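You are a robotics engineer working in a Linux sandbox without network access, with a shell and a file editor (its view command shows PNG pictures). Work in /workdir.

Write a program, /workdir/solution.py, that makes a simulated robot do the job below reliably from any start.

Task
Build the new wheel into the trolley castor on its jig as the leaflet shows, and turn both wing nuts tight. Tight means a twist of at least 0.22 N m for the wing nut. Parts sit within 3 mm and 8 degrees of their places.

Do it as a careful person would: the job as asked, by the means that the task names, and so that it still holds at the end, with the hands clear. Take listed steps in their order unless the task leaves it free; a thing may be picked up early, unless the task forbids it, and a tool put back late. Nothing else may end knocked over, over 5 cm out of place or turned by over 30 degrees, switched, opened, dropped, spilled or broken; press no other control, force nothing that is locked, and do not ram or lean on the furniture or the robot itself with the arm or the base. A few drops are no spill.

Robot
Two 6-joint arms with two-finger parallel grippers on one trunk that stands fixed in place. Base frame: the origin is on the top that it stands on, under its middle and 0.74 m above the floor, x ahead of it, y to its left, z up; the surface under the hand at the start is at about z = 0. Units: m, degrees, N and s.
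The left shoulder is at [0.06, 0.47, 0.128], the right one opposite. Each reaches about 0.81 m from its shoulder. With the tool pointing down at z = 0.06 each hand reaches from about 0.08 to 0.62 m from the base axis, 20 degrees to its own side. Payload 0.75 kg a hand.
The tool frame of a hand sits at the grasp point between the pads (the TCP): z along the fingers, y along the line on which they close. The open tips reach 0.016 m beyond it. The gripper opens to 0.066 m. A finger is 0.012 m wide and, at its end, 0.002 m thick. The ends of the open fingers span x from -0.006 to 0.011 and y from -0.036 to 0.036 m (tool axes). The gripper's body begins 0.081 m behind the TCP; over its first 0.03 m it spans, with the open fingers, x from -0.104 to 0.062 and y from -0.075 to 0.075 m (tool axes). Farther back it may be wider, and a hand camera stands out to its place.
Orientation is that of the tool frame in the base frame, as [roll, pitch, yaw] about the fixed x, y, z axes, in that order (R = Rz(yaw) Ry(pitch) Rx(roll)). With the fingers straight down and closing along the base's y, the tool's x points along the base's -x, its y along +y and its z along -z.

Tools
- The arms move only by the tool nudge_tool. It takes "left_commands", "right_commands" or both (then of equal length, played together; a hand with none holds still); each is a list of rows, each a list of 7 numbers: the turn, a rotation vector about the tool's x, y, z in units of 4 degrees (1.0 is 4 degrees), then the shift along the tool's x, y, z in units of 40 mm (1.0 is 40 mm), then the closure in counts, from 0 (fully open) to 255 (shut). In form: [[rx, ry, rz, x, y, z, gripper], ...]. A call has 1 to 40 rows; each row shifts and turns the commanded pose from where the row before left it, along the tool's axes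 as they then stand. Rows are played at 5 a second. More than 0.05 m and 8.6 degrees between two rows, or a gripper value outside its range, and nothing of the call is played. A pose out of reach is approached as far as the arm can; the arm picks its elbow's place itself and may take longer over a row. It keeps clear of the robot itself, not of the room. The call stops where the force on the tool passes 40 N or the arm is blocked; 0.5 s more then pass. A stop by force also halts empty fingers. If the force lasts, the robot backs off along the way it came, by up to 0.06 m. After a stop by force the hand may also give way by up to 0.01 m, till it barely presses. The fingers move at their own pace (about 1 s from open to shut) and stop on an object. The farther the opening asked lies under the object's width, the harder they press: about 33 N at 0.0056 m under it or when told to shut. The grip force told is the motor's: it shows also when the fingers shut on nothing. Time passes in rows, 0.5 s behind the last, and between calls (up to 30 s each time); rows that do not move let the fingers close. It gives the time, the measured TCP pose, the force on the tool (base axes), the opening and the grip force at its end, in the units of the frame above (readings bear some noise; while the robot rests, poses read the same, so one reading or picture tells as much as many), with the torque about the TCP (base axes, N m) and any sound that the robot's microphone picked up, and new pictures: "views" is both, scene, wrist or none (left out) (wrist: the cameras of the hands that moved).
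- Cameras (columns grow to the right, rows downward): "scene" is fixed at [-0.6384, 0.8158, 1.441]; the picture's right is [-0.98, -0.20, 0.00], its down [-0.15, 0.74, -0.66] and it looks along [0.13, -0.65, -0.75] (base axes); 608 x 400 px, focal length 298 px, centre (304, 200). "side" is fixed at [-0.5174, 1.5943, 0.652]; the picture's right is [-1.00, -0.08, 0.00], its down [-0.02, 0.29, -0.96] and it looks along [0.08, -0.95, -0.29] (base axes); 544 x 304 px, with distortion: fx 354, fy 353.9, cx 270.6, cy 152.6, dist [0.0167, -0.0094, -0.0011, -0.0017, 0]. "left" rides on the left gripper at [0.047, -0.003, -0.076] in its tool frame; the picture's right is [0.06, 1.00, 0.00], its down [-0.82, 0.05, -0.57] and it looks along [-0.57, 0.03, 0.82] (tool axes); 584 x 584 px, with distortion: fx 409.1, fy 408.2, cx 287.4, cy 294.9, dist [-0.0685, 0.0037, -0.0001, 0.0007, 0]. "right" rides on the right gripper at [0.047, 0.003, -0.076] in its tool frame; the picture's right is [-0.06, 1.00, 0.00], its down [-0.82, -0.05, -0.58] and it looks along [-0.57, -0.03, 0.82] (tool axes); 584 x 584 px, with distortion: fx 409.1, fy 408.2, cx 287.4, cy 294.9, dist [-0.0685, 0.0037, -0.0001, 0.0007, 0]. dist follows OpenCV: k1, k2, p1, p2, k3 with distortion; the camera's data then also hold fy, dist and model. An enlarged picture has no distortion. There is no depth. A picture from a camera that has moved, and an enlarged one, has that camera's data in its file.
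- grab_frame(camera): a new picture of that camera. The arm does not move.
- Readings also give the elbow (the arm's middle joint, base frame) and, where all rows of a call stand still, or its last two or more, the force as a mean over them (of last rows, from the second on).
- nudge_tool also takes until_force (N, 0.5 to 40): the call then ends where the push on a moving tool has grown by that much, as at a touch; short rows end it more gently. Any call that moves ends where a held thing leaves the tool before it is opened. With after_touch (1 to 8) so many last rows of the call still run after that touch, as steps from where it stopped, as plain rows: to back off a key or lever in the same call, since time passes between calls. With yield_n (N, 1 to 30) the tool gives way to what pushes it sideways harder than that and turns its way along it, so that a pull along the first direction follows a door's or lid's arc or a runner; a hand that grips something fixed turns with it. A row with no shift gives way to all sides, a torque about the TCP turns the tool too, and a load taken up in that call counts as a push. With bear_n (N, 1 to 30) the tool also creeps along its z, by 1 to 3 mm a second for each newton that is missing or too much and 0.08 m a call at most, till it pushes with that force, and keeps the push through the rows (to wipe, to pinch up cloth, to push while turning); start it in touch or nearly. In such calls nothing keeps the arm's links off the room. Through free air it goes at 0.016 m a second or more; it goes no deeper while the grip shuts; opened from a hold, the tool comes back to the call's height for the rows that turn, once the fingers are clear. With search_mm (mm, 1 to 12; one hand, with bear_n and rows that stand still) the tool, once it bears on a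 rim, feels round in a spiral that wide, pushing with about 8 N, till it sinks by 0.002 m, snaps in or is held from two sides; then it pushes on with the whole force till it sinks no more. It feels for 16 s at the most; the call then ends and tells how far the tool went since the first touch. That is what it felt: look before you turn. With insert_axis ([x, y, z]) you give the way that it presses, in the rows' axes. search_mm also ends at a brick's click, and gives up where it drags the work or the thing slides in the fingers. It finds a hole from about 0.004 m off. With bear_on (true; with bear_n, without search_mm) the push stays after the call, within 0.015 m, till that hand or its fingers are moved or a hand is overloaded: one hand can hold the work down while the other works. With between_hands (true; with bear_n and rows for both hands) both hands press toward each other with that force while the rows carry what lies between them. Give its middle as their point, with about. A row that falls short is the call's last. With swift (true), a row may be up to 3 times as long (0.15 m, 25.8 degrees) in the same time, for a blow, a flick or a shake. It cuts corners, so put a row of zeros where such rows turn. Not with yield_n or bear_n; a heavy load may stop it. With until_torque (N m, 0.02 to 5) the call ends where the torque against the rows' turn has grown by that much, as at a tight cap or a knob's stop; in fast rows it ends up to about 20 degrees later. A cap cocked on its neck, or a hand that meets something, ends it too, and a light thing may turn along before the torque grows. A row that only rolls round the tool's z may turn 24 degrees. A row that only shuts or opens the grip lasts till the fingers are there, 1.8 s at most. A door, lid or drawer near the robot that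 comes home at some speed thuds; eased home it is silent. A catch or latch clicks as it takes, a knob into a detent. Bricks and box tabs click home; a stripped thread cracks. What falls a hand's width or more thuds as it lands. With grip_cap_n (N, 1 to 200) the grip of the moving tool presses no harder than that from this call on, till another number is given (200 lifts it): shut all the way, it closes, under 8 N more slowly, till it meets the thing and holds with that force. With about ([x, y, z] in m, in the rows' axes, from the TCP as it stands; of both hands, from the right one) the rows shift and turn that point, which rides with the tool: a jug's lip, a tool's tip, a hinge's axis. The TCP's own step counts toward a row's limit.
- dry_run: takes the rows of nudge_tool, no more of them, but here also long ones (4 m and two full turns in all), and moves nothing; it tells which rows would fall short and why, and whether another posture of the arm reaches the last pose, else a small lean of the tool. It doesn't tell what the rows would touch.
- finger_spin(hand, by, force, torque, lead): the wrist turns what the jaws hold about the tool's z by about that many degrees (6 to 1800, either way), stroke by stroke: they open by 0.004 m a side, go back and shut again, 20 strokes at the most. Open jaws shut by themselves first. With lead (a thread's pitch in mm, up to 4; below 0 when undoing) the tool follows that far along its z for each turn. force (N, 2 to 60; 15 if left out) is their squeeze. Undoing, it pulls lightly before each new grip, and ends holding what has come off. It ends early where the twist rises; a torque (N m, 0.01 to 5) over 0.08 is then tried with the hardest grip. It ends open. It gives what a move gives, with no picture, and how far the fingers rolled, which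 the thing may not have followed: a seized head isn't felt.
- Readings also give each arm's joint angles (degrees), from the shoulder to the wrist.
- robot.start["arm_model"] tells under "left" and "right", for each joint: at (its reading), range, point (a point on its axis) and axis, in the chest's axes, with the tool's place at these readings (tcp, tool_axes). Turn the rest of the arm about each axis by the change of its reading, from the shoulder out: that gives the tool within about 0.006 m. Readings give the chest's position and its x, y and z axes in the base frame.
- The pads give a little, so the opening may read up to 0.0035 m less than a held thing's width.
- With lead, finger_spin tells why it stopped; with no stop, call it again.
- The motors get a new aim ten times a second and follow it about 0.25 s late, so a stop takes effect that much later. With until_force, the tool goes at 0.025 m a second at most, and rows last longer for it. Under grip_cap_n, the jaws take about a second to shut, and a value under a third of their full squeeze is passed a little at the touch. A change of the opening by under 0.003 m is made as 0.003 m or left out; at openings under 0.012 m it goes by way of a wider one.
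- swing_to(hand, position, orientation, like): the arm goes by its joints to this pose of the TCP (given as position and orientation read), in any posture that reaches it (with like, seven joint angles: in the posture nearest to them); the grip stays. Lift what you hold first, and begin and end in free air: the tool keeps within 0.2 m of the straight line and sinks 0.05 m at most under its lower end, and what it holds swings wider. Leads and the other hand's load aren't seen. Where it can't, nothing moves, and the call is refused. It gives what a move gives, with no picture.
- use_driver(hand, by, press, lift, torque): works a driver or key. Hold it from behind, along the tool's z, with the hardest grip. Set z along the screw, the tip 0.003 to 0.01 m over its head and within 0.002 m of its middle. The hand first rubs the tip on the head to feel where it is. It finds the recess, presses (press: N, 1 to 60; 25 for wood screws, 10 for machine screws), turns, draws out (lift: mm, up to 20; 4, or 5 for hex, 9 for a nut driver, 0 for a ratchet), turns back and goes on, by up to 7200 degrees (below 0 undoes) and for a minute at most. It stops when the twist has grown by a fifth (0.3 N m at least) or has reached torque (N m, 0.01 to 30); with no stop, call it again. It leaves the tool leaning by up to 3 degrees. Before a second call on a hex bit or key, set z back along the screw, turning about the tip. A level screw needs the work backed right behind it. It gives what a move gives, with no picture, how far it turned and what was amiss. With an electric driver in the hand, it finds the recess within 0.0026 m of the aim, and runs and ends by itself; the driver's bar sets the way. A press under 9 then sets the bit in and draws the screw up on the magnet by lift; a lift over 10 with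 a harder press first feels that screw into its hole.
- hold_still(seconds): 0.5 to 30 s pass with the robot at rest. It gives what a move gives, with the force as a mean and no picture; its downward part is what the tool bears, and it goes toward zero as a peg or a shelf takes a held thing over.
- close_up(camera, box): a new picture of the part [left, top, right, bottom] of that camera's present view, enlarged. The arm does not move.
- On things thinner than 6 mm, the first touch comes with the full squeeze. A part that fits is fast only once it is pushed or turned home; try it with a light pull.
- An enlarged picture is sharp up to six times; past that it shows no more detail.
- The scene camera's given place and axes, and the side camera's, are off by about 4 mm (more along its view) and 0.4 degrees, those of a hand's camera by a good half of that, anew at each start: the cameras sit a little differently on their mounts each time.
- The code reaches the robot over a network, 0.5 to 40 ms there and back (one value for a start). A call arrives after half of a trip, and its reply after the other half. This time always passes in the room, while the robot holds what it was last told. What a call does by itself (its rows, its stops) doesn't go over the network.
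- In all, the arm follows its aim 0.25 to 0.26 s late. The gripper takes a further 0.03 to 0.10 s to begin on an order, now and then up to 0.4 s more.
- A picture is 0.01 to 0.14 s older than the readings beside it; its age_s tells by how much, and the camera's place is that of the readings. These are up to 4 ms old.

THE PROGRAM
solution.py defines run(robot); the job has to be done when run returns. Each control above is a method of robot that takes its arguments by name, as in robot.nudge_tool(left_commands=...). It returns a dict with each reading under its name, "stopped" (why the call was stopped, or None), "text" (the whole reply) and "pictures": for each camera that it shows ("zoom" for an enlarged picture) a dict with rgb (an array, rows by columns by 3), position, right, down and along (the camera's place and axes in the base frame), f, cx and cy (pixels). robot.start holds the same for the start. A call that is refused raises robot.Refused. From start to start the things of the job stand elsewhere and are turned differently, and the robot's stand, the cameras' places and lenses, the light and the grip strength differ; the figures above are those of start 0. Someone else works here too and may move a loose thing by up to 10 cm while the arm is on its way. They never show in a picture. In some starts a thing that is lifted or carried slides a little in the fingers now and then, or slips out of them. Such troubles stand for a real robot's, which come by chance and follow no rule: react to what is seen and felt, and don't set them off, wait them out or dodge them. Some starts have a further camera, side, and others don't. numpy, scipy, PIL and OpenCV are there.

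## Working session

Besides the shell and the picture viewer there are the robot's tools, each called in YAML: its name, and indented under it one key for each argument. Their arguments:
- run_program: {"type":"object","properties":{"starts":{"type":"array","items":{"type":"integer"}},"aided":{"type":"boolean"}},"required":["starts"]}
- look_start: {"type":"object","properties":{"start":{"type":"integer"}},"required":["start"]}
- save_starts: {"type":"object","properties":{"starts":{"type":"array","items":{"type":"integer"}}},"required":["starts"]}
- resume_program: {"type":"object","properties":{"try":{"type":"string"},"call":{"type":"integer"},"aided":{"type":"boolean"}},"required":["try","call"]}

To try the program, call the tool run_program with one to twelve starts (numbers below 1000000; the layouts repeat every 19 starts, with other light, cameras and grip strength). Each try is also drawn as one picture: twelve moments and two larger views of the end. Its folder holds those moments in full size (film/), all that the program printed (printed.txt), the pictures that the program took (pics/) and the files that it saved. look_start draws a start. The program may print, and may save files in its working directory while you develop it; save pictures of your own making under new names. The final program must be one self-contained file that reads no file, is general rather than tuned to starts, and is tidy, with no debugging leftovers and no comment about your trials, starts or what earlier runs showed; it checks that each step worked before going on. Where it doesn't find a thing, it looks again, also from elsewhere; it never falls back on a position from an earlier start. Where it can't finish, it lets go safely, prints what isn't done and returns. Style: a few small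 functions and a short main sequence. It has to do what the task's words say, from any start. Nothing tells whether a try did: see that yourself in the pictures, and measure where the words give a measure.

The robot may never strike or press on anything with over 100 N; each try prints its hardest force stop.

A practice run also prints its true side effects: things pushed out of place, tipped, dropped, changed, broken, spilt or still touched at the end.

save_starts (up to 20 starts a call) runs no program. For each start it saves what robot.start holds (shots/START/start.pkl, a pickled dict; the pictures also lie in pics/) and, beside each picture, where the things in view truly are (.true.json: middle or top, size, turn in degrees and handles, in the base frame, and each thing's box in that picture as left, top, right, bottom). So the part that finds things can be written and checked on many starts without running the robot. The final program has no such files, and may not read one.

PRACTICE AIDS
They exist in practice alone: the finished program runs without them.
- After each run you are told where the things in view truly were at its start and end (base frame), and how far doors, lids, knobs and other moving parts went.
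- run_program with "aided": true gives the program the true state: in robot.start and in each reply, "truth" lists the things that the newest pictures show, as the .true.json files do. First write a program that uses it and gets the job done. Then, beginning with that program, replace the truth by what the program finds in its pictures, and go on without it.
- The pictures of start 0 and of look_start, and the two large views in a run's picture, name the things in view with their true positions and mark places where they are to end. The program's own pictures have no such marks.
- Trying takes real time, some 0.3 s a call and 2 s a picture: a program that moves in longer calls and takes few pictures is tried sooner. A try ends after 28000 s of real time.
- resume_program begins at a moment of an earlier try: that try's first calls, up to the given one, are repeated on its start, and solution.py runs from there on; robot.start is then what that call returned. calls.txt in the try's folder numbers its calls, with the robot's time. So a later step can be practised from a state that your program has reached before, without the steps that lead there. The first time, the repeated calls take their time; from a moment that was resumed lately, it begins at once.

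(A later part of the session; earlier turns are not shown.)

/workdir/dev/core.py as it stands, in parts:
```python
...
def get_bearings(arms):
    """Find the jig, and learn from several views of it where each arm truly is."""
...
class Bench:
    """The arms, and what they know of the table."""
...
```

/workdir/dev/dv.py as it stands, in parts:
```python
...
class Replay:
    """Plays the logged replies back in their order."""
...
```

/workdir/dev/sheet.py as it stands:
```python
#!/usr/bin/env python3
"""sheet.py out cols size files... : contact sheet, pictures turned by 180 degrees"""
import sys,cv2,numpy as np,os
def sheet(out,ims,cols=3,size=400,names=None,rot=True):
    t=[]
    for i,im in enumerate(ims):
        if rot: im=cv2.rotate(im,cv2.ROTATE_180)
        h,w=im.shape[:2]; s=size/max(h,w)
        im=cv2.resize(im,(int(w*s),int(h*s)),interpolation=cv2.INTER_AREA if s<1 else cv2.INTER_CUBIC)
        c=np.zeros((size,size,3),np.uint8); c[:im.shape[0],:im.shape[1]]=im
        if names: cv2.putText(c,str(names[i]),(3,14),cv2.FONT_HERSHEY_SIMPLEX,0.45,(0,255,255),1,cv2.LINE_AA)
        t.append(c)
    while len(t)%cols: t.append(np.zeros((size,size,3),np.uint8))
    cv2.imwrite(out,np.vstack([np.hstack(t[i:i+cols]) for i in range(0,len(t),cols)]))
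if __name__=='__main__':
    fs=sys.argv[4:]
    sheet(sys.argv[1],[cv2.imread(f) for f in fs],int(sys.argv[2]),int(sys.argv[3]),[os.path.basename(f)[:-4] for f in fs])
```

```bash
cd /workdir; cat dev/nt.sh dev/ns.sh; grep -n "tip\|TROUBLE\|=====" runs/030_start58/notes.txt | head -50
```

```text
#!/bin/bash
# nt.sh rundir from to [exclude regex]: notes between two call numbers
awk -v a=${2:-0} -v b=${3:-99999} '{n=substr($1,2)+0} n>=a && n<=b' /workdir/runs/$1/notes.txt | grep -v -E "\] (${4:-settle|press|checkpoint|centre|again|opened|tighten|survey})" | sed -E 's/^\[([0-9]+) ([0-9]+s) [0-9]+\]/\1/; s/, /,/g; s/ +/ /g; s/thread guard/guard/; s/brass spacer/spacer/; s/wing nut/nut/; s/side plate/plate/' | cut -c1-135
#!/bin/bash
# ns.sh rundir cols size patterns... : contact sheet of note pictures
d=$1; c=$2; s=$3; shift 3; fs=""; for p in "$@"; do fs="$fs $(ls /workdir/runs/$d/$p*.jpg)"; done
python3 /workdir/dev/sheet.py /workdir/pics/a.png $c $s $fs
1:[28 57s 107] ===== thread guard 
17:[46 79s 151] tip  n005 shift=[-0.96, 2.37, 0.0] at=[320.3, -15.5, 82.0] tilt=0.0 sup=0.19/7
18:[46 79s 151] TROUBLE   why=the pin was not seen at=[290.9, -43.5, 95.9]
44:[91 147s 276] tip  n012 shift=[-5.56, 2.56, -0.0] at=[315.7, -15.3, 82.0] tilt=0.0 sup=0.11/4
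45:[91 147s 276] TROUBLE   why=the pin was not seen at=[293.6, -43.0, 105.5]
65:[129 197s 370] TROUBLE   why=the thread guard is no longer where it was at=[55.0, 187.6, 33.3]
86:[166 248s 458] tip  n025 shift=[0.7, -0.05, 0.0] at=[321.9, -17.9, 82.0] tilt=0.0 sup=1.00/37
100:[181 261s 484] ===== bearing 
115:[203 289s 542] tip  n031 shift=[-4.63, 3.65, -0.0] at=[317.3, -14.3, 82.0] tilt=0.0 sup=0.16/6
116:[203 289s 542] TROUBLE   why=the pin was not seen at=[306.4, -30.5, 97.5]
143:[247 354s 666] tip  n038 shift=[-4.64, 4.49, 0.0] at=[317.3, -13.4, 82.0] tilt=0.0 sup=0.16/6
144:[247 354s 666] TROUBLE   why=the pin was not seen at=[307.2, -33.1, 102.8]
173:[296 419s 798] tip  n045 shift=[-6.31, 2.73, 0.0] at=[315.6, -15.2, 82.0] tilt=0.0 sup=0.24/9
174:[296 419s 798] TROUBLE   why=the pin was not seen at=[307.6, -31.7, 95.7]
203:[341 474s 905] TROUBLE   why=the bearing did not come up in the fingers at=[110.5, 211.5, 48.0]
216:[355 484s 924] TROUBLE   why=the bearing did not come up in the fingers at=[106.3, 210.7, 48.8]
230:[374 505s 966] tip  n056 shift=[5.75, -1.44, 0.0] at=[327.7, -19.3, 82.0] tilt=0.0 sup=0.11/4
231:[374 505s 966] TROUBLE   why=the pin was not seen at=[304.8, -31.6, 98.1]
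262:[422 566s 1080] tip  n063 shift=[4.84, -3.38, 0.0] at=[326.7, -21.3, 82.0] tilt=0.0 sup=0.11/4
263:[422 566s 1080] TROUBLE   why=the pin was not seen at=[305.4, -32.3, 100.2]
292:[469 630s 1210] tip  n069 shift=[5.58, -3.22, -0.0] at=[327.5, -21.1, 82.0] tilt=0.0 sup=0.11/4
293:[469 630s 1210] TROUBLE   why=the pin was not seen at=[305.6, -31.7, 113.2]
322:[514 696s 1342] tip  n075 shift=[5.93, -2.27, 0.0] at=[327.8, -20.2, 82.0] tilt=0.0 sup=0.11/4
323:[514 696s 1342] TROUBLE   why=the pin was not seen at=[304.3, -32.6, 99.9]
356:[565 760s 1475] tip  n082 shift=[-4.42, 3.52, 0.0] at=[317.5, -14.4, 82.0] tilt=0.0 sup=0.19/7
357:[565 760s 1475] TROUBLE   why=the pin was not seen at=[307.2, -30.4, 102.6]
```

```bash
cd /workdir && for s in 57 66 68; do echo == $s; grep -n " tip\|TROUBLE\|=====" runs/030_start$s/notes.txt | cut -c1-170 | tail -n +1 | grep -B3 -A1 TROUBLE | head -16; done
```

```text
== 57
286:[378 518s 1134] tip  n040 shift=[-0.23, -0.68, 0.0] at=[267.1, 62.5, 82.0] tilt=0.0 sup=1.00/37
294:[387 526s 1167] ===== washer 
310:[407 559s 1230] tip  n045 shift=[-0.43, 1.75, 0.0] at=[318.4, 17.1, 82.0] tilt=0.0 sup=0.49/18
311:[407 559s 1230] TROUBLE   why=the pin was not seen at=[308.4, 32.25, 93.67]
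339:[457 631s 1400] TROUBLE   why=the right arm was stopped in row 28 (right hand): the held thing left the tool; the commanded pose is now the measured one at=[304.09, 3
357:[489 678s 1500] tip  n058 shift=[-0.36, 1.24, 0.0] at=[318.4, 16.6, 82.0] tilt=0.0 sup=0.65/24
372:[505 691s 1559] ===== washer 
403:[571 800s 1785] TROUBLE   why=no washer was found at=[0.29, 0.54, 0.21]
439:[656 956s 2130] TROUBLE   why=no washer was found at=[0.27, -0.52, 0.22]
468:[719 1060s 2322] TROUBLE   why=no washer was found at=[0.29, 0.51, 0.21]
499:[789 1180s 2545] TROUBLE   why=no washer was found at=[0.31, -0.52, 0.22]
534:[876 1345s 2868] TROUBLE   why=the left arm would meet the robot at=[-3.79, 87.22, 133.6]
535:[877 1346s 2869] TROUBLE   why=the left arm would meet the robot at=[-3.79, 87.22, 133.6]
536:[878 1346s 2870] TROUBLE   why=the left arm would meet the robot at=[-3.79, 87.22, 133.6]
537:[879 1347s 2872] TROUBLE   why=the left arm would meet the robot at=[-3.79, 87.22, 133.6]
538:[880 1348s 2874] TROUBLE   why=the left arm would meet the robot at=[-3.79, 87.22, 133.6]
== 66
214:[284 333s 760] ===== thread guard 
229:[303 360s 811] tip  n032 shift=[-0.36, -0.64, -0.0] at=[226.7, 54.0, 82.0] tilt=0.0 sup=1.00/37
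248:[323 377s 847] ===== side plate 
263:[341 405s 900] TROUBLE   why=the side plate did not come up in the fingers at=[310.54, -337.28, 67.58]
278:[361 434s 958] tip  n039 shift=[0.6, -0.22, -0.0] at=[232.3, -16.1, 82.0] tilt=0.0 sup=1.00/37
--
314:[401 475s 1058] tip  n045 shift=[0.08, -0.14, -0.0] at=[227.4, 53.6, 82.0] tilt=0.0 sup=0.97/36
345:[447 541s 1236] tip  n052 shift=[-0.37, -0.35, -0.0] at=[227.0, 53.3, 82.0] tilt=0.0 sup=0.95/35
360:[463 553s 1299] ===== washer 
388:[517 638s 1461] TROUBLE   why=no washer was found at=[0.29, 0.54, 0.22]
414:[570 712s 1620] TROUBLE   why=no washer was found at=[0.27, -0.52, 0.21]
443:[630 789s 1803] TROUBLE   why=no washer was found at=[0.29, 0.51, 0.22]
482:[710 894s 2035] TROUBLE   why=no washer was found at=[0.31, -0.52, 0.21]
514:[772 974s 2207] TROUBLE   why=no washer was found at=[0.26, 0.53, 0.22]
539:[822 1044s 2345] TROUBLE   why=no washer was found at=[0.31, -0.56, 0.21]
570:[884 1128s 2521] TROUBLE   why=no washer was found at=[0.28, 0.57, 0.21]
== 68
145:[216 277s 571] tip  n023 shift=[-0.38, -0.25, 0.0] at=[153.2, 20.2, 82.0] tilt=0.0 sup=1.00/37
165:[237 293s 609] ===== bearing 
181:[260 326s 672] tip  n028 shift=[-3.33, 1.6, -0.0] at=[149.8, 21.8, 82.0] tilt=0.0 sup=0.46/17
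182:[260 326s 672] TROUBLE   why=the pin was not seen at=[171.23, 9.9, 113.98]
214:[314 382s 785] tip  n036 shift=[0.33, 0.56, -0.0] at=[153.5, 20.7, 82.0] tilt=0.0 sup=0.84/31
```

```bash
cd /workdir && python3 dev/sheet.py pics/a.png 3 500 runs/030_start58/n005*.jpg runs/030_start58/n025*.jpg runs/030_start58/n031*.jpg runs/030_start57/n045*.jpg runs/030_start57/n058*.jpg runs/030_start68/n028*.jpg; dev/nt.sh 030_start58 0 210
```

```text
28 ===== guard 
33 identify guard at=[238.6,166.5,14.0] tilt=2.9 sup=0.79/111
33 inspect guard n002 at=[238.6,166.5,14.0] tilt=2.9 sup=0.79/111
33 grip arm=left ready=True lean=0.0
35 free guard n003 at=[238.2,165.0,14.5] tilt=2.9 sup=0.84/118
41 gripped opening=54.9 force=32.3
46 free guard n004 at=[293.1,-41.1,81.6] tilt=1.5 sup=0.74/92
46 held shift=[-0.18,0.15,-0.92,0.01,-0.0,-0.09] support=0.74
46 tip n005 shift=[-0.96,2.37,0.0] at=[320.3,-15.5,82.0] tilt=0.0 sup=0.19/7
46 TROUBLE why=the pin was not seen at=[290.9,-43.5,95.9]
51 spot at=[96.0,72.0,0.0] room=51.15
66 jig shift=[-0.23,0.24,-0.17,0.19,0.14,0.03] at=[267.1,-44.1,-0.2] tilt=0.2 sup=0.97/276
70 placed guard n008 high=-1.76 at=[321.1,-18.1,22.2] tilt=2.3 sup=0.07/8
75 identify guard at=[236.4,260.1,14.1] tilt=2.8 sup=0.89/124
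75 inspect guard n009 at=[236.4,260.1,14.1] tilt=2.8 sup=0.89/124
75 grip arm=left ready=True lean=0.0
79 free guard n010 at=[234.2,256.6,14.8] tilt=2.8 sup=0.84/117
86 gripped opening=56.8 force=32.6
91 free guard n011 at=[294.7,-42.1,90.1] tilt=0.4 sup=0.79/100
91 held shift=[-1.1,0.12,-0.32,0.0,0.0,0.0] support=0.79
91 tip n012 shift=[-5.56,2.56,-0.0] at=[315.7,-15.3,82.0] tilt=0.0 sup=0.11/4
91 TROUBLE why=the pin was not seen at=[293.6,-43.0,105.5]
97 spot at=[48.0,192.0,0.0] room=75.9
114 jig shift=[-0.27,0.13,-0.29,0.16,0.2,0.15] at=[267.1,-44.2,-0.3] tilt=0.3 sup=0.96/272
118 placed guard n015 high=-1.86 at=[321.1,-18.0,22.1] tilt=1.8 sup=0.09/10
126 identify guard at=[52.9,191.5,-2.8] tilt=2.6 sup=0.91/127
126 inspect guard n017 at=[52.9,191.5,-2.8] tilt=2.6 sup=0.91/127
127 grip arm=left ready=True lean=0.0
129 free guard n018 at=[55.7,194.4,-5.0] tilt=2.6 sup=0.04/5
129 TROUBLE why=the guard is no longer where it was at=[55.0,187.6,33.3]
134 identify guard 
134 inspect guard n019
139 identify guard 
139 inspect guard n020
147 identify guard at=[107.5,61.3,-1.3] tilt=0.2 sup=0.86/120
147 inspect guard n022 at=[107.5,61.3,-1.3] tilt=0.2 sup=0.86/120
148 grip arm=right ready=True lean=0.0
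152 free guard n023 at=[107.5,60.9,-1.5] tilt=0.0 sup=0.96/134
161 gripped opening=55.2 force=33.0
166 free guard n024 at=[343.8,12.4,92.2] tilt=0.3 sup=0.81/102
166 held shift=[-0.41,-0.13,0.05,0.0,-0.01,0.2] support=0.81
166 tip n025 shift=[0.7,-0.05,0.0] at=[321.9,-17.9,82.0] tilt=0.0 sup=1.00/37
181 placed guard n026 high=-0.03 at=[321.3,-18.2,24.0] tilt=1.2 sup=0.83/95
181 ===== bearing 
188 identify bearing at=[327.1,150.1,14.2] tilt=2.9 sup=1.00/80
188 inspect bearing n028 at=[327.1,150.1,14.2] tilt=2.9 sup=1.00/80
188 grip arm=left ready=True lean=0.0
193 free bearing n029 at=[327.0,149.3,15.0] tilt=2.9 sup=1.00/80
198 gripped opening=20.2 force=32.3
203 free bearing n030 at=[307.4,-29.5,80.7] tilt=1.4 sup=1.00/68
203 held shift=[-1.13,0.2,-0.6,-0.01,0.01,-0.65] support=1.0
203 tip n031 shift=[-4.63,3.65,-0.0] at=[317.3,-14.3,82.0] tilt=0.0 sup=0.16/6
203 TROUBLE why=the pin was not seen at=[306.4,-30.5,97.5]
206 spot at=[148.0,224.0,0.0] room=60.73
```

View /workdir/pics/a.png

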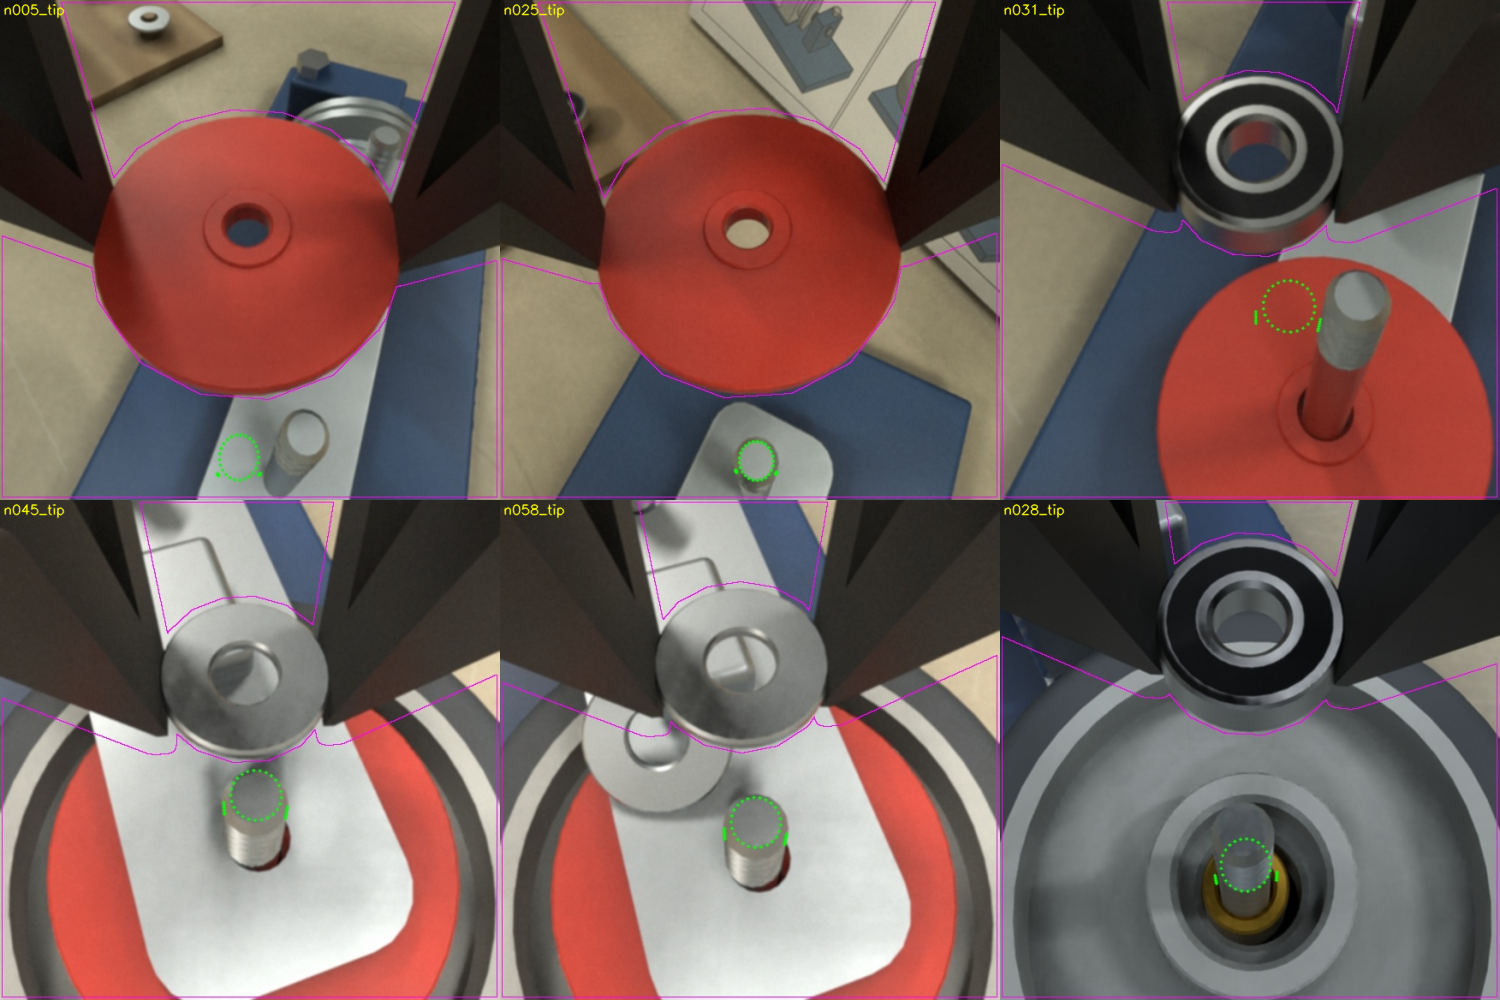

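```bash
cd /workdir && cat dev/dv.py | head -80; cat dev/y2.py; cat dev/y4.py
```

```text
import sys,pickle; sys.path.insert(0,'/workdir/dev')
from core import *
from sheet import sheet
np.set_printoptions(suppress=True,linewidth=200)
def cam_of(p): return Pose(squared_up(np.stack([p['right'],p['down'],p['along']],1)),p['position'])
def tool_of(r,h): return Pose(Rotation.from_euler('xyz',r[h+'_orientation'],degrees=True).as_matrix(),r[h+'_position'])
def show(view,outline=None,pose=None,im=None,col=(0,255,0),gam=1.0,s=1):
    if im is None:
        im=(255*(np.clip(view.rgb[...,::-1],0,255)/255)**gam).astype(np.uint8).copy()
        im[(cv2.morphologyEx(view.free,cv2.MORPH_GRADIENT,np.ones((2,2)))>0)]=(255,0,255)
        if s!=1: im=cv2.resize(im,None,fx=s,fy=s,interpolation=cv2.INTER_CUBIC)
    if outline is not None and pose is not None:
        e=outline(pose.inverse()(view.camera.t)/MM)*MM
        for q in view.pixels(pose(e[:,:3])):
            if np.all(np.abs(q)<3000): cv2.circle(im,tuple(int(round(((x+0.5)*s-0.5)*16)) for x in q),14,col,-1,cv2.LINE_AA,4)
    return im

import glob,os
def rundir(run):
    run=str(run)
    if os.path.isdir(run): return run
    if ':' in run:
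        a,b=run.split(':'); return glob.glob(f'/workdir/runs/{int(a):03d}_start{b}')[0]
    return glob.glob(f'/workdir/runs/{run}')[0]
def events(run):
    f=open(rundir(run)+'/log.pkl','rb'); out=[]
    while True:
        try: out.append(pickle.load(f))
        except EOFError: break
    return out
def pic(p):
    p=dict(p); p['rgb']=cv2.imdecode(p['png'],cv2.IMREAD_COLOR); return p
def full(r):
    r=dict(r)
    if r.get('pictures'): r['pictures']={k:pic(p) for k,p in r['pictures'].items()}
    return r
def bgr(p): return np.ascontiguousarray(p['rgb'][...,::-1])

class Replay:
    """Plays the logged replies back in their order."""
    class Refused(Exception): pass
    def __init__(s,run,upto=None):
        s.ev=events(run); s.start=full(s.ev[0][2]); s.calls=[e for e in s.ev if e[0] in('call','refused')]; s.i=0
    def __getattr__(s,name):
        def call(**kw):
            if s.i>=len(s.calls): raise EOFError('log ended')
            e=s.calls[s.i]; s.i+=1
            if e[1][0]!=name: raise EOFError(f'call {s.i}: log has {e[1][0]}, program asks {name}')
            if e[0]=='refused': raise s.Refused(e[2])
            return full(e[2])
        return call
def marks(ev,tag): return [e[2] for e in ev if e[0]=='mark' and e[1]==tag]
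def all_truth(ev):
    seen={}
    for e in ev:
        if e[0] in('start','call'):
            for t in e[2].get('truth') or []: seen[(t['name'],tuple(t['centre']))]=t
    return list(seen.values())
def locate(v,c,rings,z,half=25,step=0.25):
    g=plan_grid(np.array(c)+z*MM*UP,half*MM+max(rings)*MM,step*MM); im=v.sample(v.tone,v.pixels(g))
    gx=cv2.Sobel(im,cv2.CV_32F,0,1,ksize=5)/64; gy=cv2.Sobel(im,cv2.CV_32F,1,0,ksize=5)/64
    a=(gx*gx-gy*gy).sum(2); b=(2*gx*gy).sum(2); n=(gx*gx+gy*gy).sum(2)+0.02**2
    k=plan_grid(np.zeros(3),max(rings)+2,step); r=np.hypot(k[...,0],k[...,1]); th=np.arctan2(k[...,1],k[...,0])
    w=sum(np.exp(-(r-q)**2/0.3)/q for q in rings)
    s=cv2.filter2D(a/n,-1,(w*np.cos(2*th)).astype('f'),borderType=0)+cv2.filter2D(b/n,-1,(w*np.sin(2*th)).astype('f'),borderType=0)
    return flat_pose(g[np.unravel_index(s.argmax(),s.shape)]-z*MM*UP)
def samples(run):
    path=rundir(run)+'/samples.pkl'; out=[]
    if not os.path.exists(path): return out
    f=open(path,'rb')
    while True:
        try: out.append(dict(pickle.load(f),run=os.path.basename(rundir(run))))
        except EOFError: return out
"""offline: state of a run at a call -> bench"""
from rp import *
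def bench_at(run,call):
    ev=events(run); calls=[e for e in ev if e[0]=='call']
    ck=max(int(os.path.basename(p)[6:-4]) for p in glob.glob(rundir(run)+'/state_*.pkl') if int(os.path.basename(p)[6:-4])<=call)
    st=pickle.load(open(rundir(run)+f'/state_{ck}.pkl','rb'))
    class R: start=full(st['start'])
    b=Bench(R); b.jig=Pose(*st['jig']); b.built=[(KINDS[n],Pose(R_,t)) for n,R_,t in st['built']]
    now=[e[2] for e in calls[:call] if 'left_position' in e[2]][-1]
    for arm,a in zip(b.arms,st['arms']):
        arm.offsets,arm.lag,arm.closure,arm.neutral,arm.mount=a['offsets'],a['lag'],a['closure'],a['neutral'],Pose(*a['mount']); arm.read(now)
    R.grab_frame=staticmethod(lambda camera: full(calls[call-1][2]))
    return b,calls
if __name__=='__main__':
    b,calls=bench_at('23:6',900)
    for n,e in enumerate(calls):
        if n>895 and e[1][0]=='grab_frame' and n<1100:
            b,_=bench_at('23:6',n+1); arm=[a for a in b.arms if a.name==e[1][1]['camera']][0]
            p=sight_jig(arm,b.jig,b.built); print(n+1,arm.name,arm.tool.t.round(2),p and ((p.t*1e3).round(1),round(p.yaw,1),round(p.support,2),p.seen),round(b.jig.yaw,1))
    for run,call in (('23:9',600),('23:10',730)):
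        b,_=bench_at(run,call); done=0
        for s in samples(run):
            if s['tag']=='inspect' and s['kind']=='wing nut' and done<2:
                v=unpack(s['view']); part=recognise(v,NUT,s['point'],18*MM,closely=True)
                print(run,s['note'],part and (round(merit(part),2),round(part.tilt)),end=' ')
                if part and merit(part)>0.62 and part.tilt>45:
                    done+=1; held,ready=choose_grip(b,b.arms[1],v,NUT,part,STUD); pose=part@held.inverse()
                    print('lean',180-pose.tilt,'inhand',180-held.tilt,np.degrees(b.arms[1].posture(pose)).round(),end='')
                print()
"""y4.py RUN HAND A B: hand relative to the nearest true nut"""
from y2 import *
run,h,a,b_=sys.argv[1],sys.argv[2],int(sys.argv[3]),int(sys.argv[4])
b,calls=bench_at(run,a); arm=[x for x in b.arms if x.name==h][0]
word=sys.argv[5] if len(sys.argv)>5 else 'nut'
for n in range(a,b_+1):
    e=calls[n-1]
    if 'left_position' not in e[2]: continue
    arm.read(e[2]); p=arm.tool(FINGER_END*UP)
    ts=sorted([t for t in e[2].get('truth') or [] if word in t['name']],key=lambda t:norm(t['centre']-p))
    s=''
    if ts: t=ts[0]; s=f"{word}{(np.array(t['centre'])*1e3).astype(int).tolist()} rel{wrap(t['yaw']-arm.tool.yaw,180):.0f} t{t['tilt']}"
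    print(n,len(e[1][1].get(h+'_commands',[])),(p*1e3).round(1).tolist(),'lean%.0f w%.0f o%.0f'%(180-arm.tool.tilt,arm.wrist,arm.opening*1e3),'F',arm.force.round().astype(int).tolist(),'%.2f'%arm.torque[2],s,'MEET' if 'would meet' in e[2]['text'] else '', 'STOP' if e[2]['stopped'] else '')
```

```bash
cd /workdir && cat > dev/z1.py <<'EOF'
"""z1.py RUNS: replay calibration, list sightings"""
from rp import *
import core
def calib(run,verbose=True):
    r=Replay(run); b=Bench(r); log=[]
    old=core.sight_jig
    def sj(arm,guess=None,built=()):
        p=old(arm,guess,built); log.append((arm.name,r.i,p,guess,arm.angles)); 
        if verbose: print(r.i,arm.name,np.degrees(arm.angles).round(),p and ((p.t*1e3).round(1),round(p.yaw,1),round(p.tilt,1),round(p.support,2),p.seen))
        return p
    core.sight_jig=sj
    try: jig=get_bearings(b.arms)
    finally: core.sight_jig=old
    return b,jig,log
if __name__=='__main__':
  for run in sys.argv[1:]:
    b,jig,log=calib(run,len(sys.argv)<3)
    print(run,[(a.name,sum(1 for l in log if l[0]==a.name),sum(1 for l in log if l[0]==a.name and l[2]),np.degrees(a.offsets).round(1).tolist()) for a in b.arms],(jig.t*1e3).round(),round(jig.yaw,1))
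EOF
cd dev; python3 z1.py 30:58; python3 z1.py $(for s in $(seq 57 68); do echo 30:$s; done)
```

```text
6 left [67.  5. 88. -0. 88. -1.] None
8 left [ 60. -14. 107.  -0.  87.  -1.] None
10 left [71. 23. 61. -0. 97. -0.] None
13 right [67.  6. 87. -0. 88. -0.] (array([238.9, -45. ,  -2.3]), -153.4, 3.8, 0.96, 285)
15 right [64. 15. 84.  3. 84. -0.] (array([265.6, -47. ,   0.2]), -153.4, 0.1, 0.91, 245)
17 right [65. 21. 74.  8. 88. 60.] (array([266.5, -47.2,   0.2]), -153.7, 0.4, 0.92, 248)
19 right [ 52.  17.  83.  18.  85. -14.] (array([265.8, -44.9,  -0.3]), -153.8, 0.3, 0.88, 230)
21 right [ 62.  22.  72.  -1.  90. -62.] (array([267.4, -44.1,  -0.5]), -153.6, 0.4, 0.87, 216)
23 right [  63.   26.   67.   -0.   86. -131.] (array([267.9, -45.7,   0.8]), -153.6, 0.3, 0.95, 239)
25 right [ 75.  16.  83. -11.  85.  12.] (array([267.2, -44.7,   0.3]), -153.8, 0.2, 0.91, 246)
27 right [ 64.   4. 101.   3.  66.  -1.] (array([266.9, -43.3,  -0.2]), -154.0, 0.3, 0.88, 238)
30:58 [('left', 3, 0, [0.0, 0.0, -0.0, -0.0, -0.0, 0.0]), ('right', 8, 8, [-0.1, 0.5, -0.7, -3.5, -1.2, 0.5])] [267. -44.   0.] -153.9
30:57 [('left', 8, 8, [-1.2, -0.1, 0.3, 1.4, 0.8, -0.3]), ('right', 7, 7, [2.3, -0.1, 0.2, -3.8, -2.9, -1.4])] [274.  56.   0.] 137.6
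30:58 [('left', 3, 0, [0.0, 0.0, -0.0, -0.0, -0.0, 0.0]), ('right', 8, 8, [-0.1, 0.5, -0.7, -3.5, -1.2, 0.5])] [267. -44.   0.] -153.9
30:59 [('left', 8, 8, [-0.7, 0.0, -0.2, 2.2, -1.3, 2.1]), ('right', 7, 6, [0.5, 0.0, 0.1, -2.5, -1.1, 0.2])] [216.  27.   0.] 76.7
30:60 [('left', 8, 8, [-0.4, -0.2, 0.1, 3.1, -1.8, 1.8]), ('right', 7, 6, [-0.2, -0.0, 0.6, -2.0, 1.4, -1.6])] [276.  46.   0.] 39.5
30:61 [('left', 8, 7, [2.2, 0.5, -0.6, -4.1, -1.2, -1.7]), ('right', 7, 7, [-0.4, 0.1, -0.0, 0.4, 0.8, -0.3])] [242.  91.   0.] -149.9
30:62 [('left', 9, 7, [0.0, 0.2, -0.0, 0.2, -0.9, -3.3]), ('right', 7, 7, [0.9, 0.4, -0.3, -3.0, -0.1, -2.0])] [211.  28.   0.] -137.7
30:63 [('left', 8, 6, [-0.7, 0.1, -0.2, 2.0, -0.6, 0.4]), ('right', 4, 3, [-2.1, -0.9, 1.1, 3.7, 1.8, -0.0])] [227. 154.   0.] -174.6
30:64 [('left', 8, 8, [0.9, 0.2, 0.6, -3.3, -0.9, 1.4]), ('right', 7, 6, [-0.5, 0.2, -0.6, 1.8, 0.1, 1.3])] [285. -19.   0.] -5.2
30:65 [('left', 8, 8, [-0.5, -0.3, 0.4, 1.5, -1.1, -0.8]), ('right', 7, 6, [-0.4, -0.2, 0.0, 0.3, -0.0, 1.0])] [230.  48.   0.] -23.0
30:66 [('left', 8, 8, [0.9, 0.1, 0.1, -2.4, -1.3, 0.0]), ('right', 7, 6, [-1.1, 0.2, -0.4, 1.8, 0.9, -3.1])] [231.  -6.   0.] -85.9
30:67 [('left', 3, 0, [-0.0, -0.0, 0.0, 0.0, 0.0, 0.0]), ('right', 8, 7, [0.2, 0.6, -0.6, -2.1, -1.4, 0.5])] [247. -87.   0.] -177.6
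30:68 [('left', 8, 8, [1.0, 0.1, -0.3, -1.0, -1.6, -2.0]), ('right', 7, 5, [-0.4, -0.1, 0.0, -1.3, 2.0, -0.6])] [213.  21.   0.] 0.6
```

```bash
cd /workdir && dev/nt.sh 030_start66 323 430 "checkpoint|survey|again|identify" | cut -c1-125 | grep -v "^3[3-9][0-9] .*settle" ; dev/ns.sh 030_start66 3 450 n036 n040 n042 n043 n045 n046
```

```text
323 placed guard n033 high=-0.76 at=[226.7,53.7,55.2] tilt=1.6 sup=0.79/91
323 ===== plate 
328 inspect plate n034 at=[315.6,-336.9,19.8] tilt=1.0 sup=0.81/114
328 grip arm=right ready=True lean=0.0
332 free plate n035 at=[314.4,-336.7,19.3] tilt=0.0 sup=0.77/91
338 gripped opening=15.2 force=33.0
339 STOPPED why=stopped in row 8 (right hand): the held thing left the tool; the commanded pose is now the measured one
340 opened force=[1.0,1.4,0.3] z=62.15
341 TROUBLE why=the plate did not come up in the fingers at=[310.54,-337.28,67.58]
345 inspect plate n036 at=[316.6,-336.6,19.9] tilt=0.4 sup=0.81/114
345 grip arm=right ready=True lean=0.0
349 free plate n037 at=[315.9,-336.8,18.9] tilt=0.0 sup=0.83/96
356 gripped opening=15.2 force=32.7
361 free plate n038 at=[260.5,22.1,89.3] tilt=0.7 sup=0.90/86
361 held shift=[-0.12,-0.27,1.39,0.0,0.01,-0.12] support=0.9
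361 tip n039 shift=[0.6,-0.22,-0.0] at=[232.3,-16.1,82.0] tilt=0.0 sup=1.00/37
378 opened force=[-2.8,-7.6,-1.2] z=84.8
381 placed plate n040 high=-0.3 at=[229.2,18.6,62.2] tilt=1.1 sup=0.92/109
381 ===== washer 
387 inspect washer n042 at=[221.2,-236.9,16.5] tilt=0.5 sup=1.00/79
387 grip arm=right ready=True lean=0.0
389 free washer n043 at=[221.3,-236.0,15.4] tilt=0.0 sup=0.96/76
396 gripped opening=20.7 force=33.0
401 free washer n044 at=[231.6,70.9,83.9] tilt=1.3 sup=0.88/53
401 held shift=[-0.01,-0.2,-1.0,-0.0,-0.0,0.25] support=0.88
401 tip n045 shift=[0.08,-0.14,-0.0] at=[227.4,53.6,82.0] tilt=0.0 sup=0.97/36
402 STOPPED why=stopped in row 3 (right hand): the held thing left the tool; the commanded pose is now the measured one
402 settle miss=[-0.06,1.67,-21.21,-0.6,0.13,-0.34] force=[-2.1,-7.2,-1.8]
403 settle miss=[-0.3,-0.25,-17.49,-0.78,0.18,-0.02] force=[-0.8,-4.0,8.5]
404 settle miss=[-0.28,-0.26,-17.5,-0.81,0.08,-0.02] force=[-2.0,-6.6,6.4]
405 settle miss=[-0.26,-0.17,-17.52,-0.83,-0.02,-0.03] force=[0.1,-1.7,9.3]
406 settle miss=[-0.26,-0.17,-17.52,-0.83,-0.02,-0.03] force=[0.6,1.4,14.3]
407 settle miss=[-0.25,-0.23,-17.53,-0.64,-0.06,-0.04] force=[-1.9,-9.9,10.1]
409 opened force=[4.4,3.4,8.2] z=97.46
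412 placed washer n046 high=-1.71 at=[227.3,53.6,63.3] tilt=1.8 sup=0.19/12
413 settle miss=[-2.38,2.2,-13.66,-0.48,0.12,0.4] force=[-2.7,-5.5,-1.8]
414 settle miss=[-1.22,1.05,0.11,0.46,-0.63,0.1] force=[-1.9,-8.5,-1.2]
415 press left=10.11 miss=[-0.16,-2.09,-0.01,-0.29,-0.34,0.15] force=[2.3,2.9,2.3]
416 press left=-2.0 miss=[0.07,0.9,0.03,0.54,0.08,0.11] force=[3.0,8.5,0.6]
417 press left=-2.15 miss=[0.04,-0.0,-0.0,-0.05,0.22,-0.06] force=[1.2,4.9,3.3]
418 risen miss=[0.79,0.13,-24.64,0.1,-0.02,-0.11] force=[0.7,2.3,-2.8]
421 jig shift=[-1.63,-0.33,0.64,-0.53,0.59,-0.13] at=[230.0,-6.6,0.6] tilt=0.8 sup=0.95/123
426 placed washer n047 high=-1.56 at=[226.7,54.0,63.4] tilt=1.6 sup=0.19/12
```

View /workdir/pics/a.png

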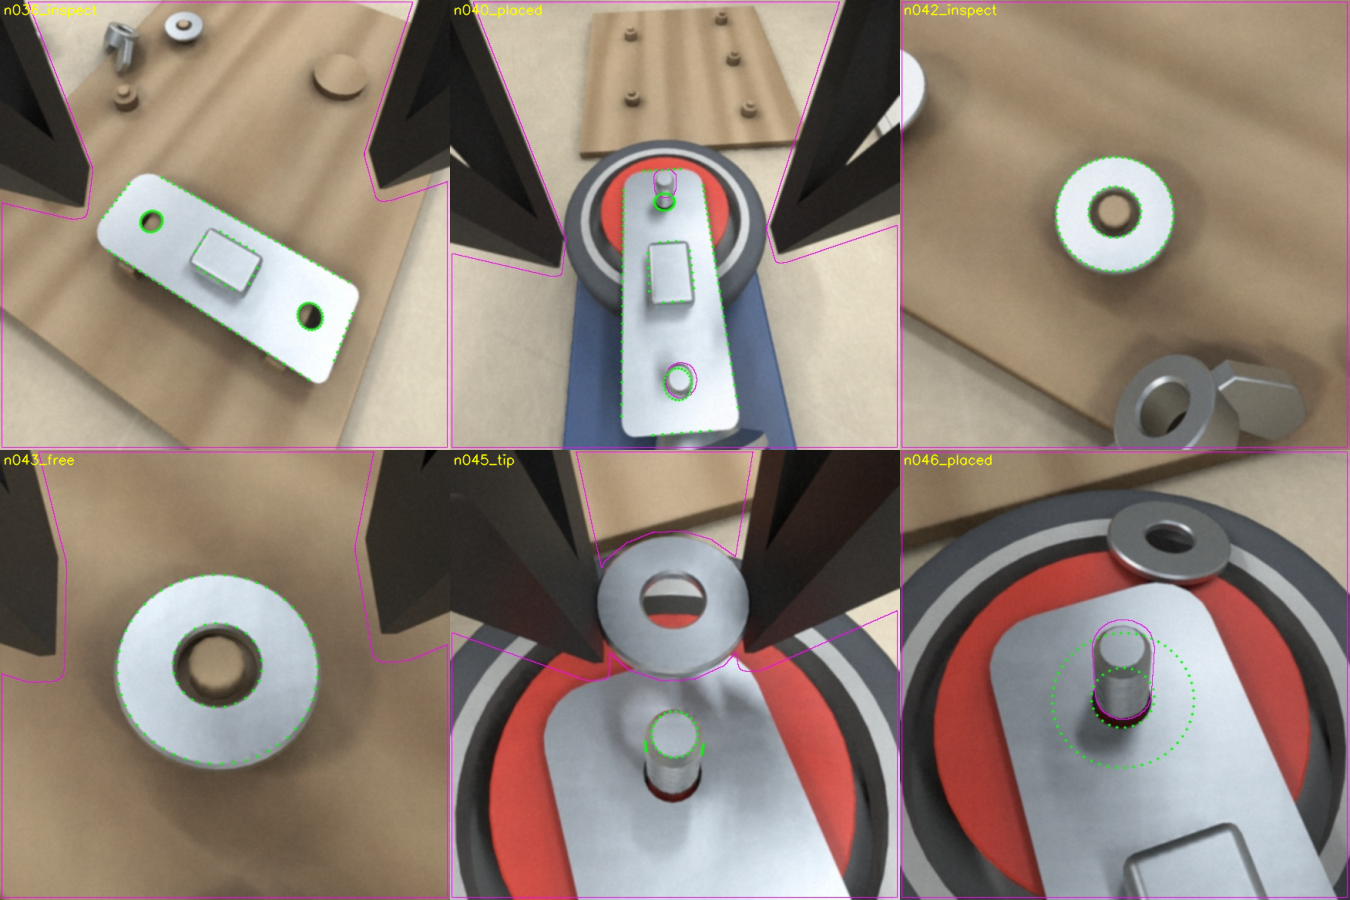

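```bash
cd /workdir && for d in runs/02[3-9]_* runs/030_*; do [ -f $d/notes.txt ] && awk -v d=$(basename $d) '/=====/{k=$5" "$6} /gripped/{g=$1" "$2" "$5} /STOPPED/ && /left the tool/{print d, k, "grip", g, "slip", $1, $2}' $d/notes.txt; done; grep -n "STOPPED" runs/030_start60/notes.txt | grep -v "torque" | cut -c1-200; dev/nt.sh 030_start62 | grep -E "jig|tip|=====" | cut -c1-110
```

```text
023_start0 wing nut grip [697 958s opening=36.4 slip [822 1144s
023_start6 washer  grip [624 842s opening=20.2 slip [627 848s
023_start6 wing nut grip [1169 1604s opening=36.5 slip [1179 1617s
024_start37 bearing  grip [88 138s opening=20.3 slip [159 203s
024_start37 wing nut grip [688 766s opening=36.3 slip [691 772s
024_start37 wing nut grip [867 1053s opening=36.3 slip [1044 1292s
027_start24 wing nut grip [708 945s opening=36.3 slip [859 1162s
027_start29 wing nut grip [860 1110s opening=36.4 slip [873 1127s
027_start35 wing nut grip [524 652s opening=36.5 slip [654 852s
027_start55 wing nut grip [829 1079s opening=36.5 slip [991 1320s
029_start34 wing nut grip [657 854s opening=36.3 slip [838 1087s
029_start42 wing nut grip [624 854s opening=36.5 slip [741 1025s
030_start57 washer  grip [454 620s opening=20.0 slip [457 631s
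030_start58 bearing  grip [338 471s opening=19.9 slip [339 472s
030_start60 wing nut grip [545 657s opening=36.5 slip [685 865s
030_start60 wing nut grip [742 945s opening=36.5 slip [890 1162s
030_start63 side plate grip [403 473s opening=15.2 slip [406 477s
030_start65 wing nut grip [729 899s opening=36.5 slip [925 1148s
030_start66 side plate grip [338 400s opening=15.2 slip [339 403s
030_start66 washer  grip [396 466s opening=20.7 slip [402 477s
030_start68 wing nut grip [739 912s opening=36.5 slip [905 1136s
305:[390 482s 1115] STOPPED   why=stopped in row 3 (right hand): the force on the tool passed its limit at 40 N (the readings are from after the stop); the commanded pose is now the measured one
322:[407 499s 1173] STOPPED   why=stopped in row 3 (right hand): the force on the tool passed its limit at 40 N (the readings are from after the stop); the commanded pose is now the measured one
544:[685 865s 2588] STOPPED   why=stopped in row 2 (right hand): the held thing left the tool; the commanded pose is now the measured one
698:[890 1162s 3964] STOPPED   why=stopped in row 2 (left hand): the held thing left the tool; the commanded pose is now the measured one
38 ===== guard 
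59 tip n005 shift=[-0.11,-0.24,0.0] at=[255.4,68.3,82.0] tilt=0.0 sup=1.00/37
76 ===== bearing 
95 tip n010 shift=[0.17,-0.02,-0.0] at=[255.6,68.3,82.0] tilt=0.0 sup=1.00/37
154 ===== spacer 
174 tip n015 shift=[0.09,0.04,-0.0] at=[255.7,68.4,82.0] tilt=0.0 sup=0.97/36
188 ===== wheel 
216 tip n022 shift=[-0.14,-0.07,0.0] at=[255.5,68.3,82.0] tilt=0.0 sup=0.89/33
236 ===== bearing 
258 tip n028 shift=[0.04,-0.03,-0.0] at=[255.6,68.3,82.0] tilt=0.0 sup=1.00/37
303 ===== guard 
327 tip n033 shift=[-0.22,-0.19,0.0] at=[255.4,68.1,82.0] tilt=0.0 sup=0.95/35
346 ===== plate 
371 tip n038 shift=[0.66,0.54,-0.0] at=[204.2,21.5,82.0] tilt=0.0 sup=1.00/37
387 ===== washer 
406 tip n043 shift=[-0.41,-0.19,-0.0] at=[255.6,68.4,82.0] tilt=0.0 sup=1.00/37
423 ===== washer 
452 tip n051 shift=[-0.17,0.49,-0.0] at=[203.7,21.8,82.0] tilt=0.0 sup=0.81/30
471 ===== nut 
475 jig shift=[-0.58,-1.14,2.01,1.28,-0.23,0.16] at=[210.5,27.4,2.0] tilt=1.3 sup=0.75/78
530 tip n059 shift=[0.39,-0.37,-0.0] at=[255.8,68.5,82.0] tilt=0.0 sup=0.92/34
614 jig shift=None
616 jig shift=[18.51,-9.65,-0.01,0.12,0.28,-10.15] at=[230.0,18.5,-0.0] tilt=0.3 sup=0.95/150
723 ===== nut 
726 jig shift=None
728 jig shift=[-0.21,0.34,0.62,0.18,-0.11,0.02] at=[229.8,18.8,0.6] tilt=0.2 sup=0.96/155
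789 tip n075 shift=[-0.56,-0.22,0.0] at=[220.9,13.0,82.0] tilt=0.0 sup=0.89/33
```

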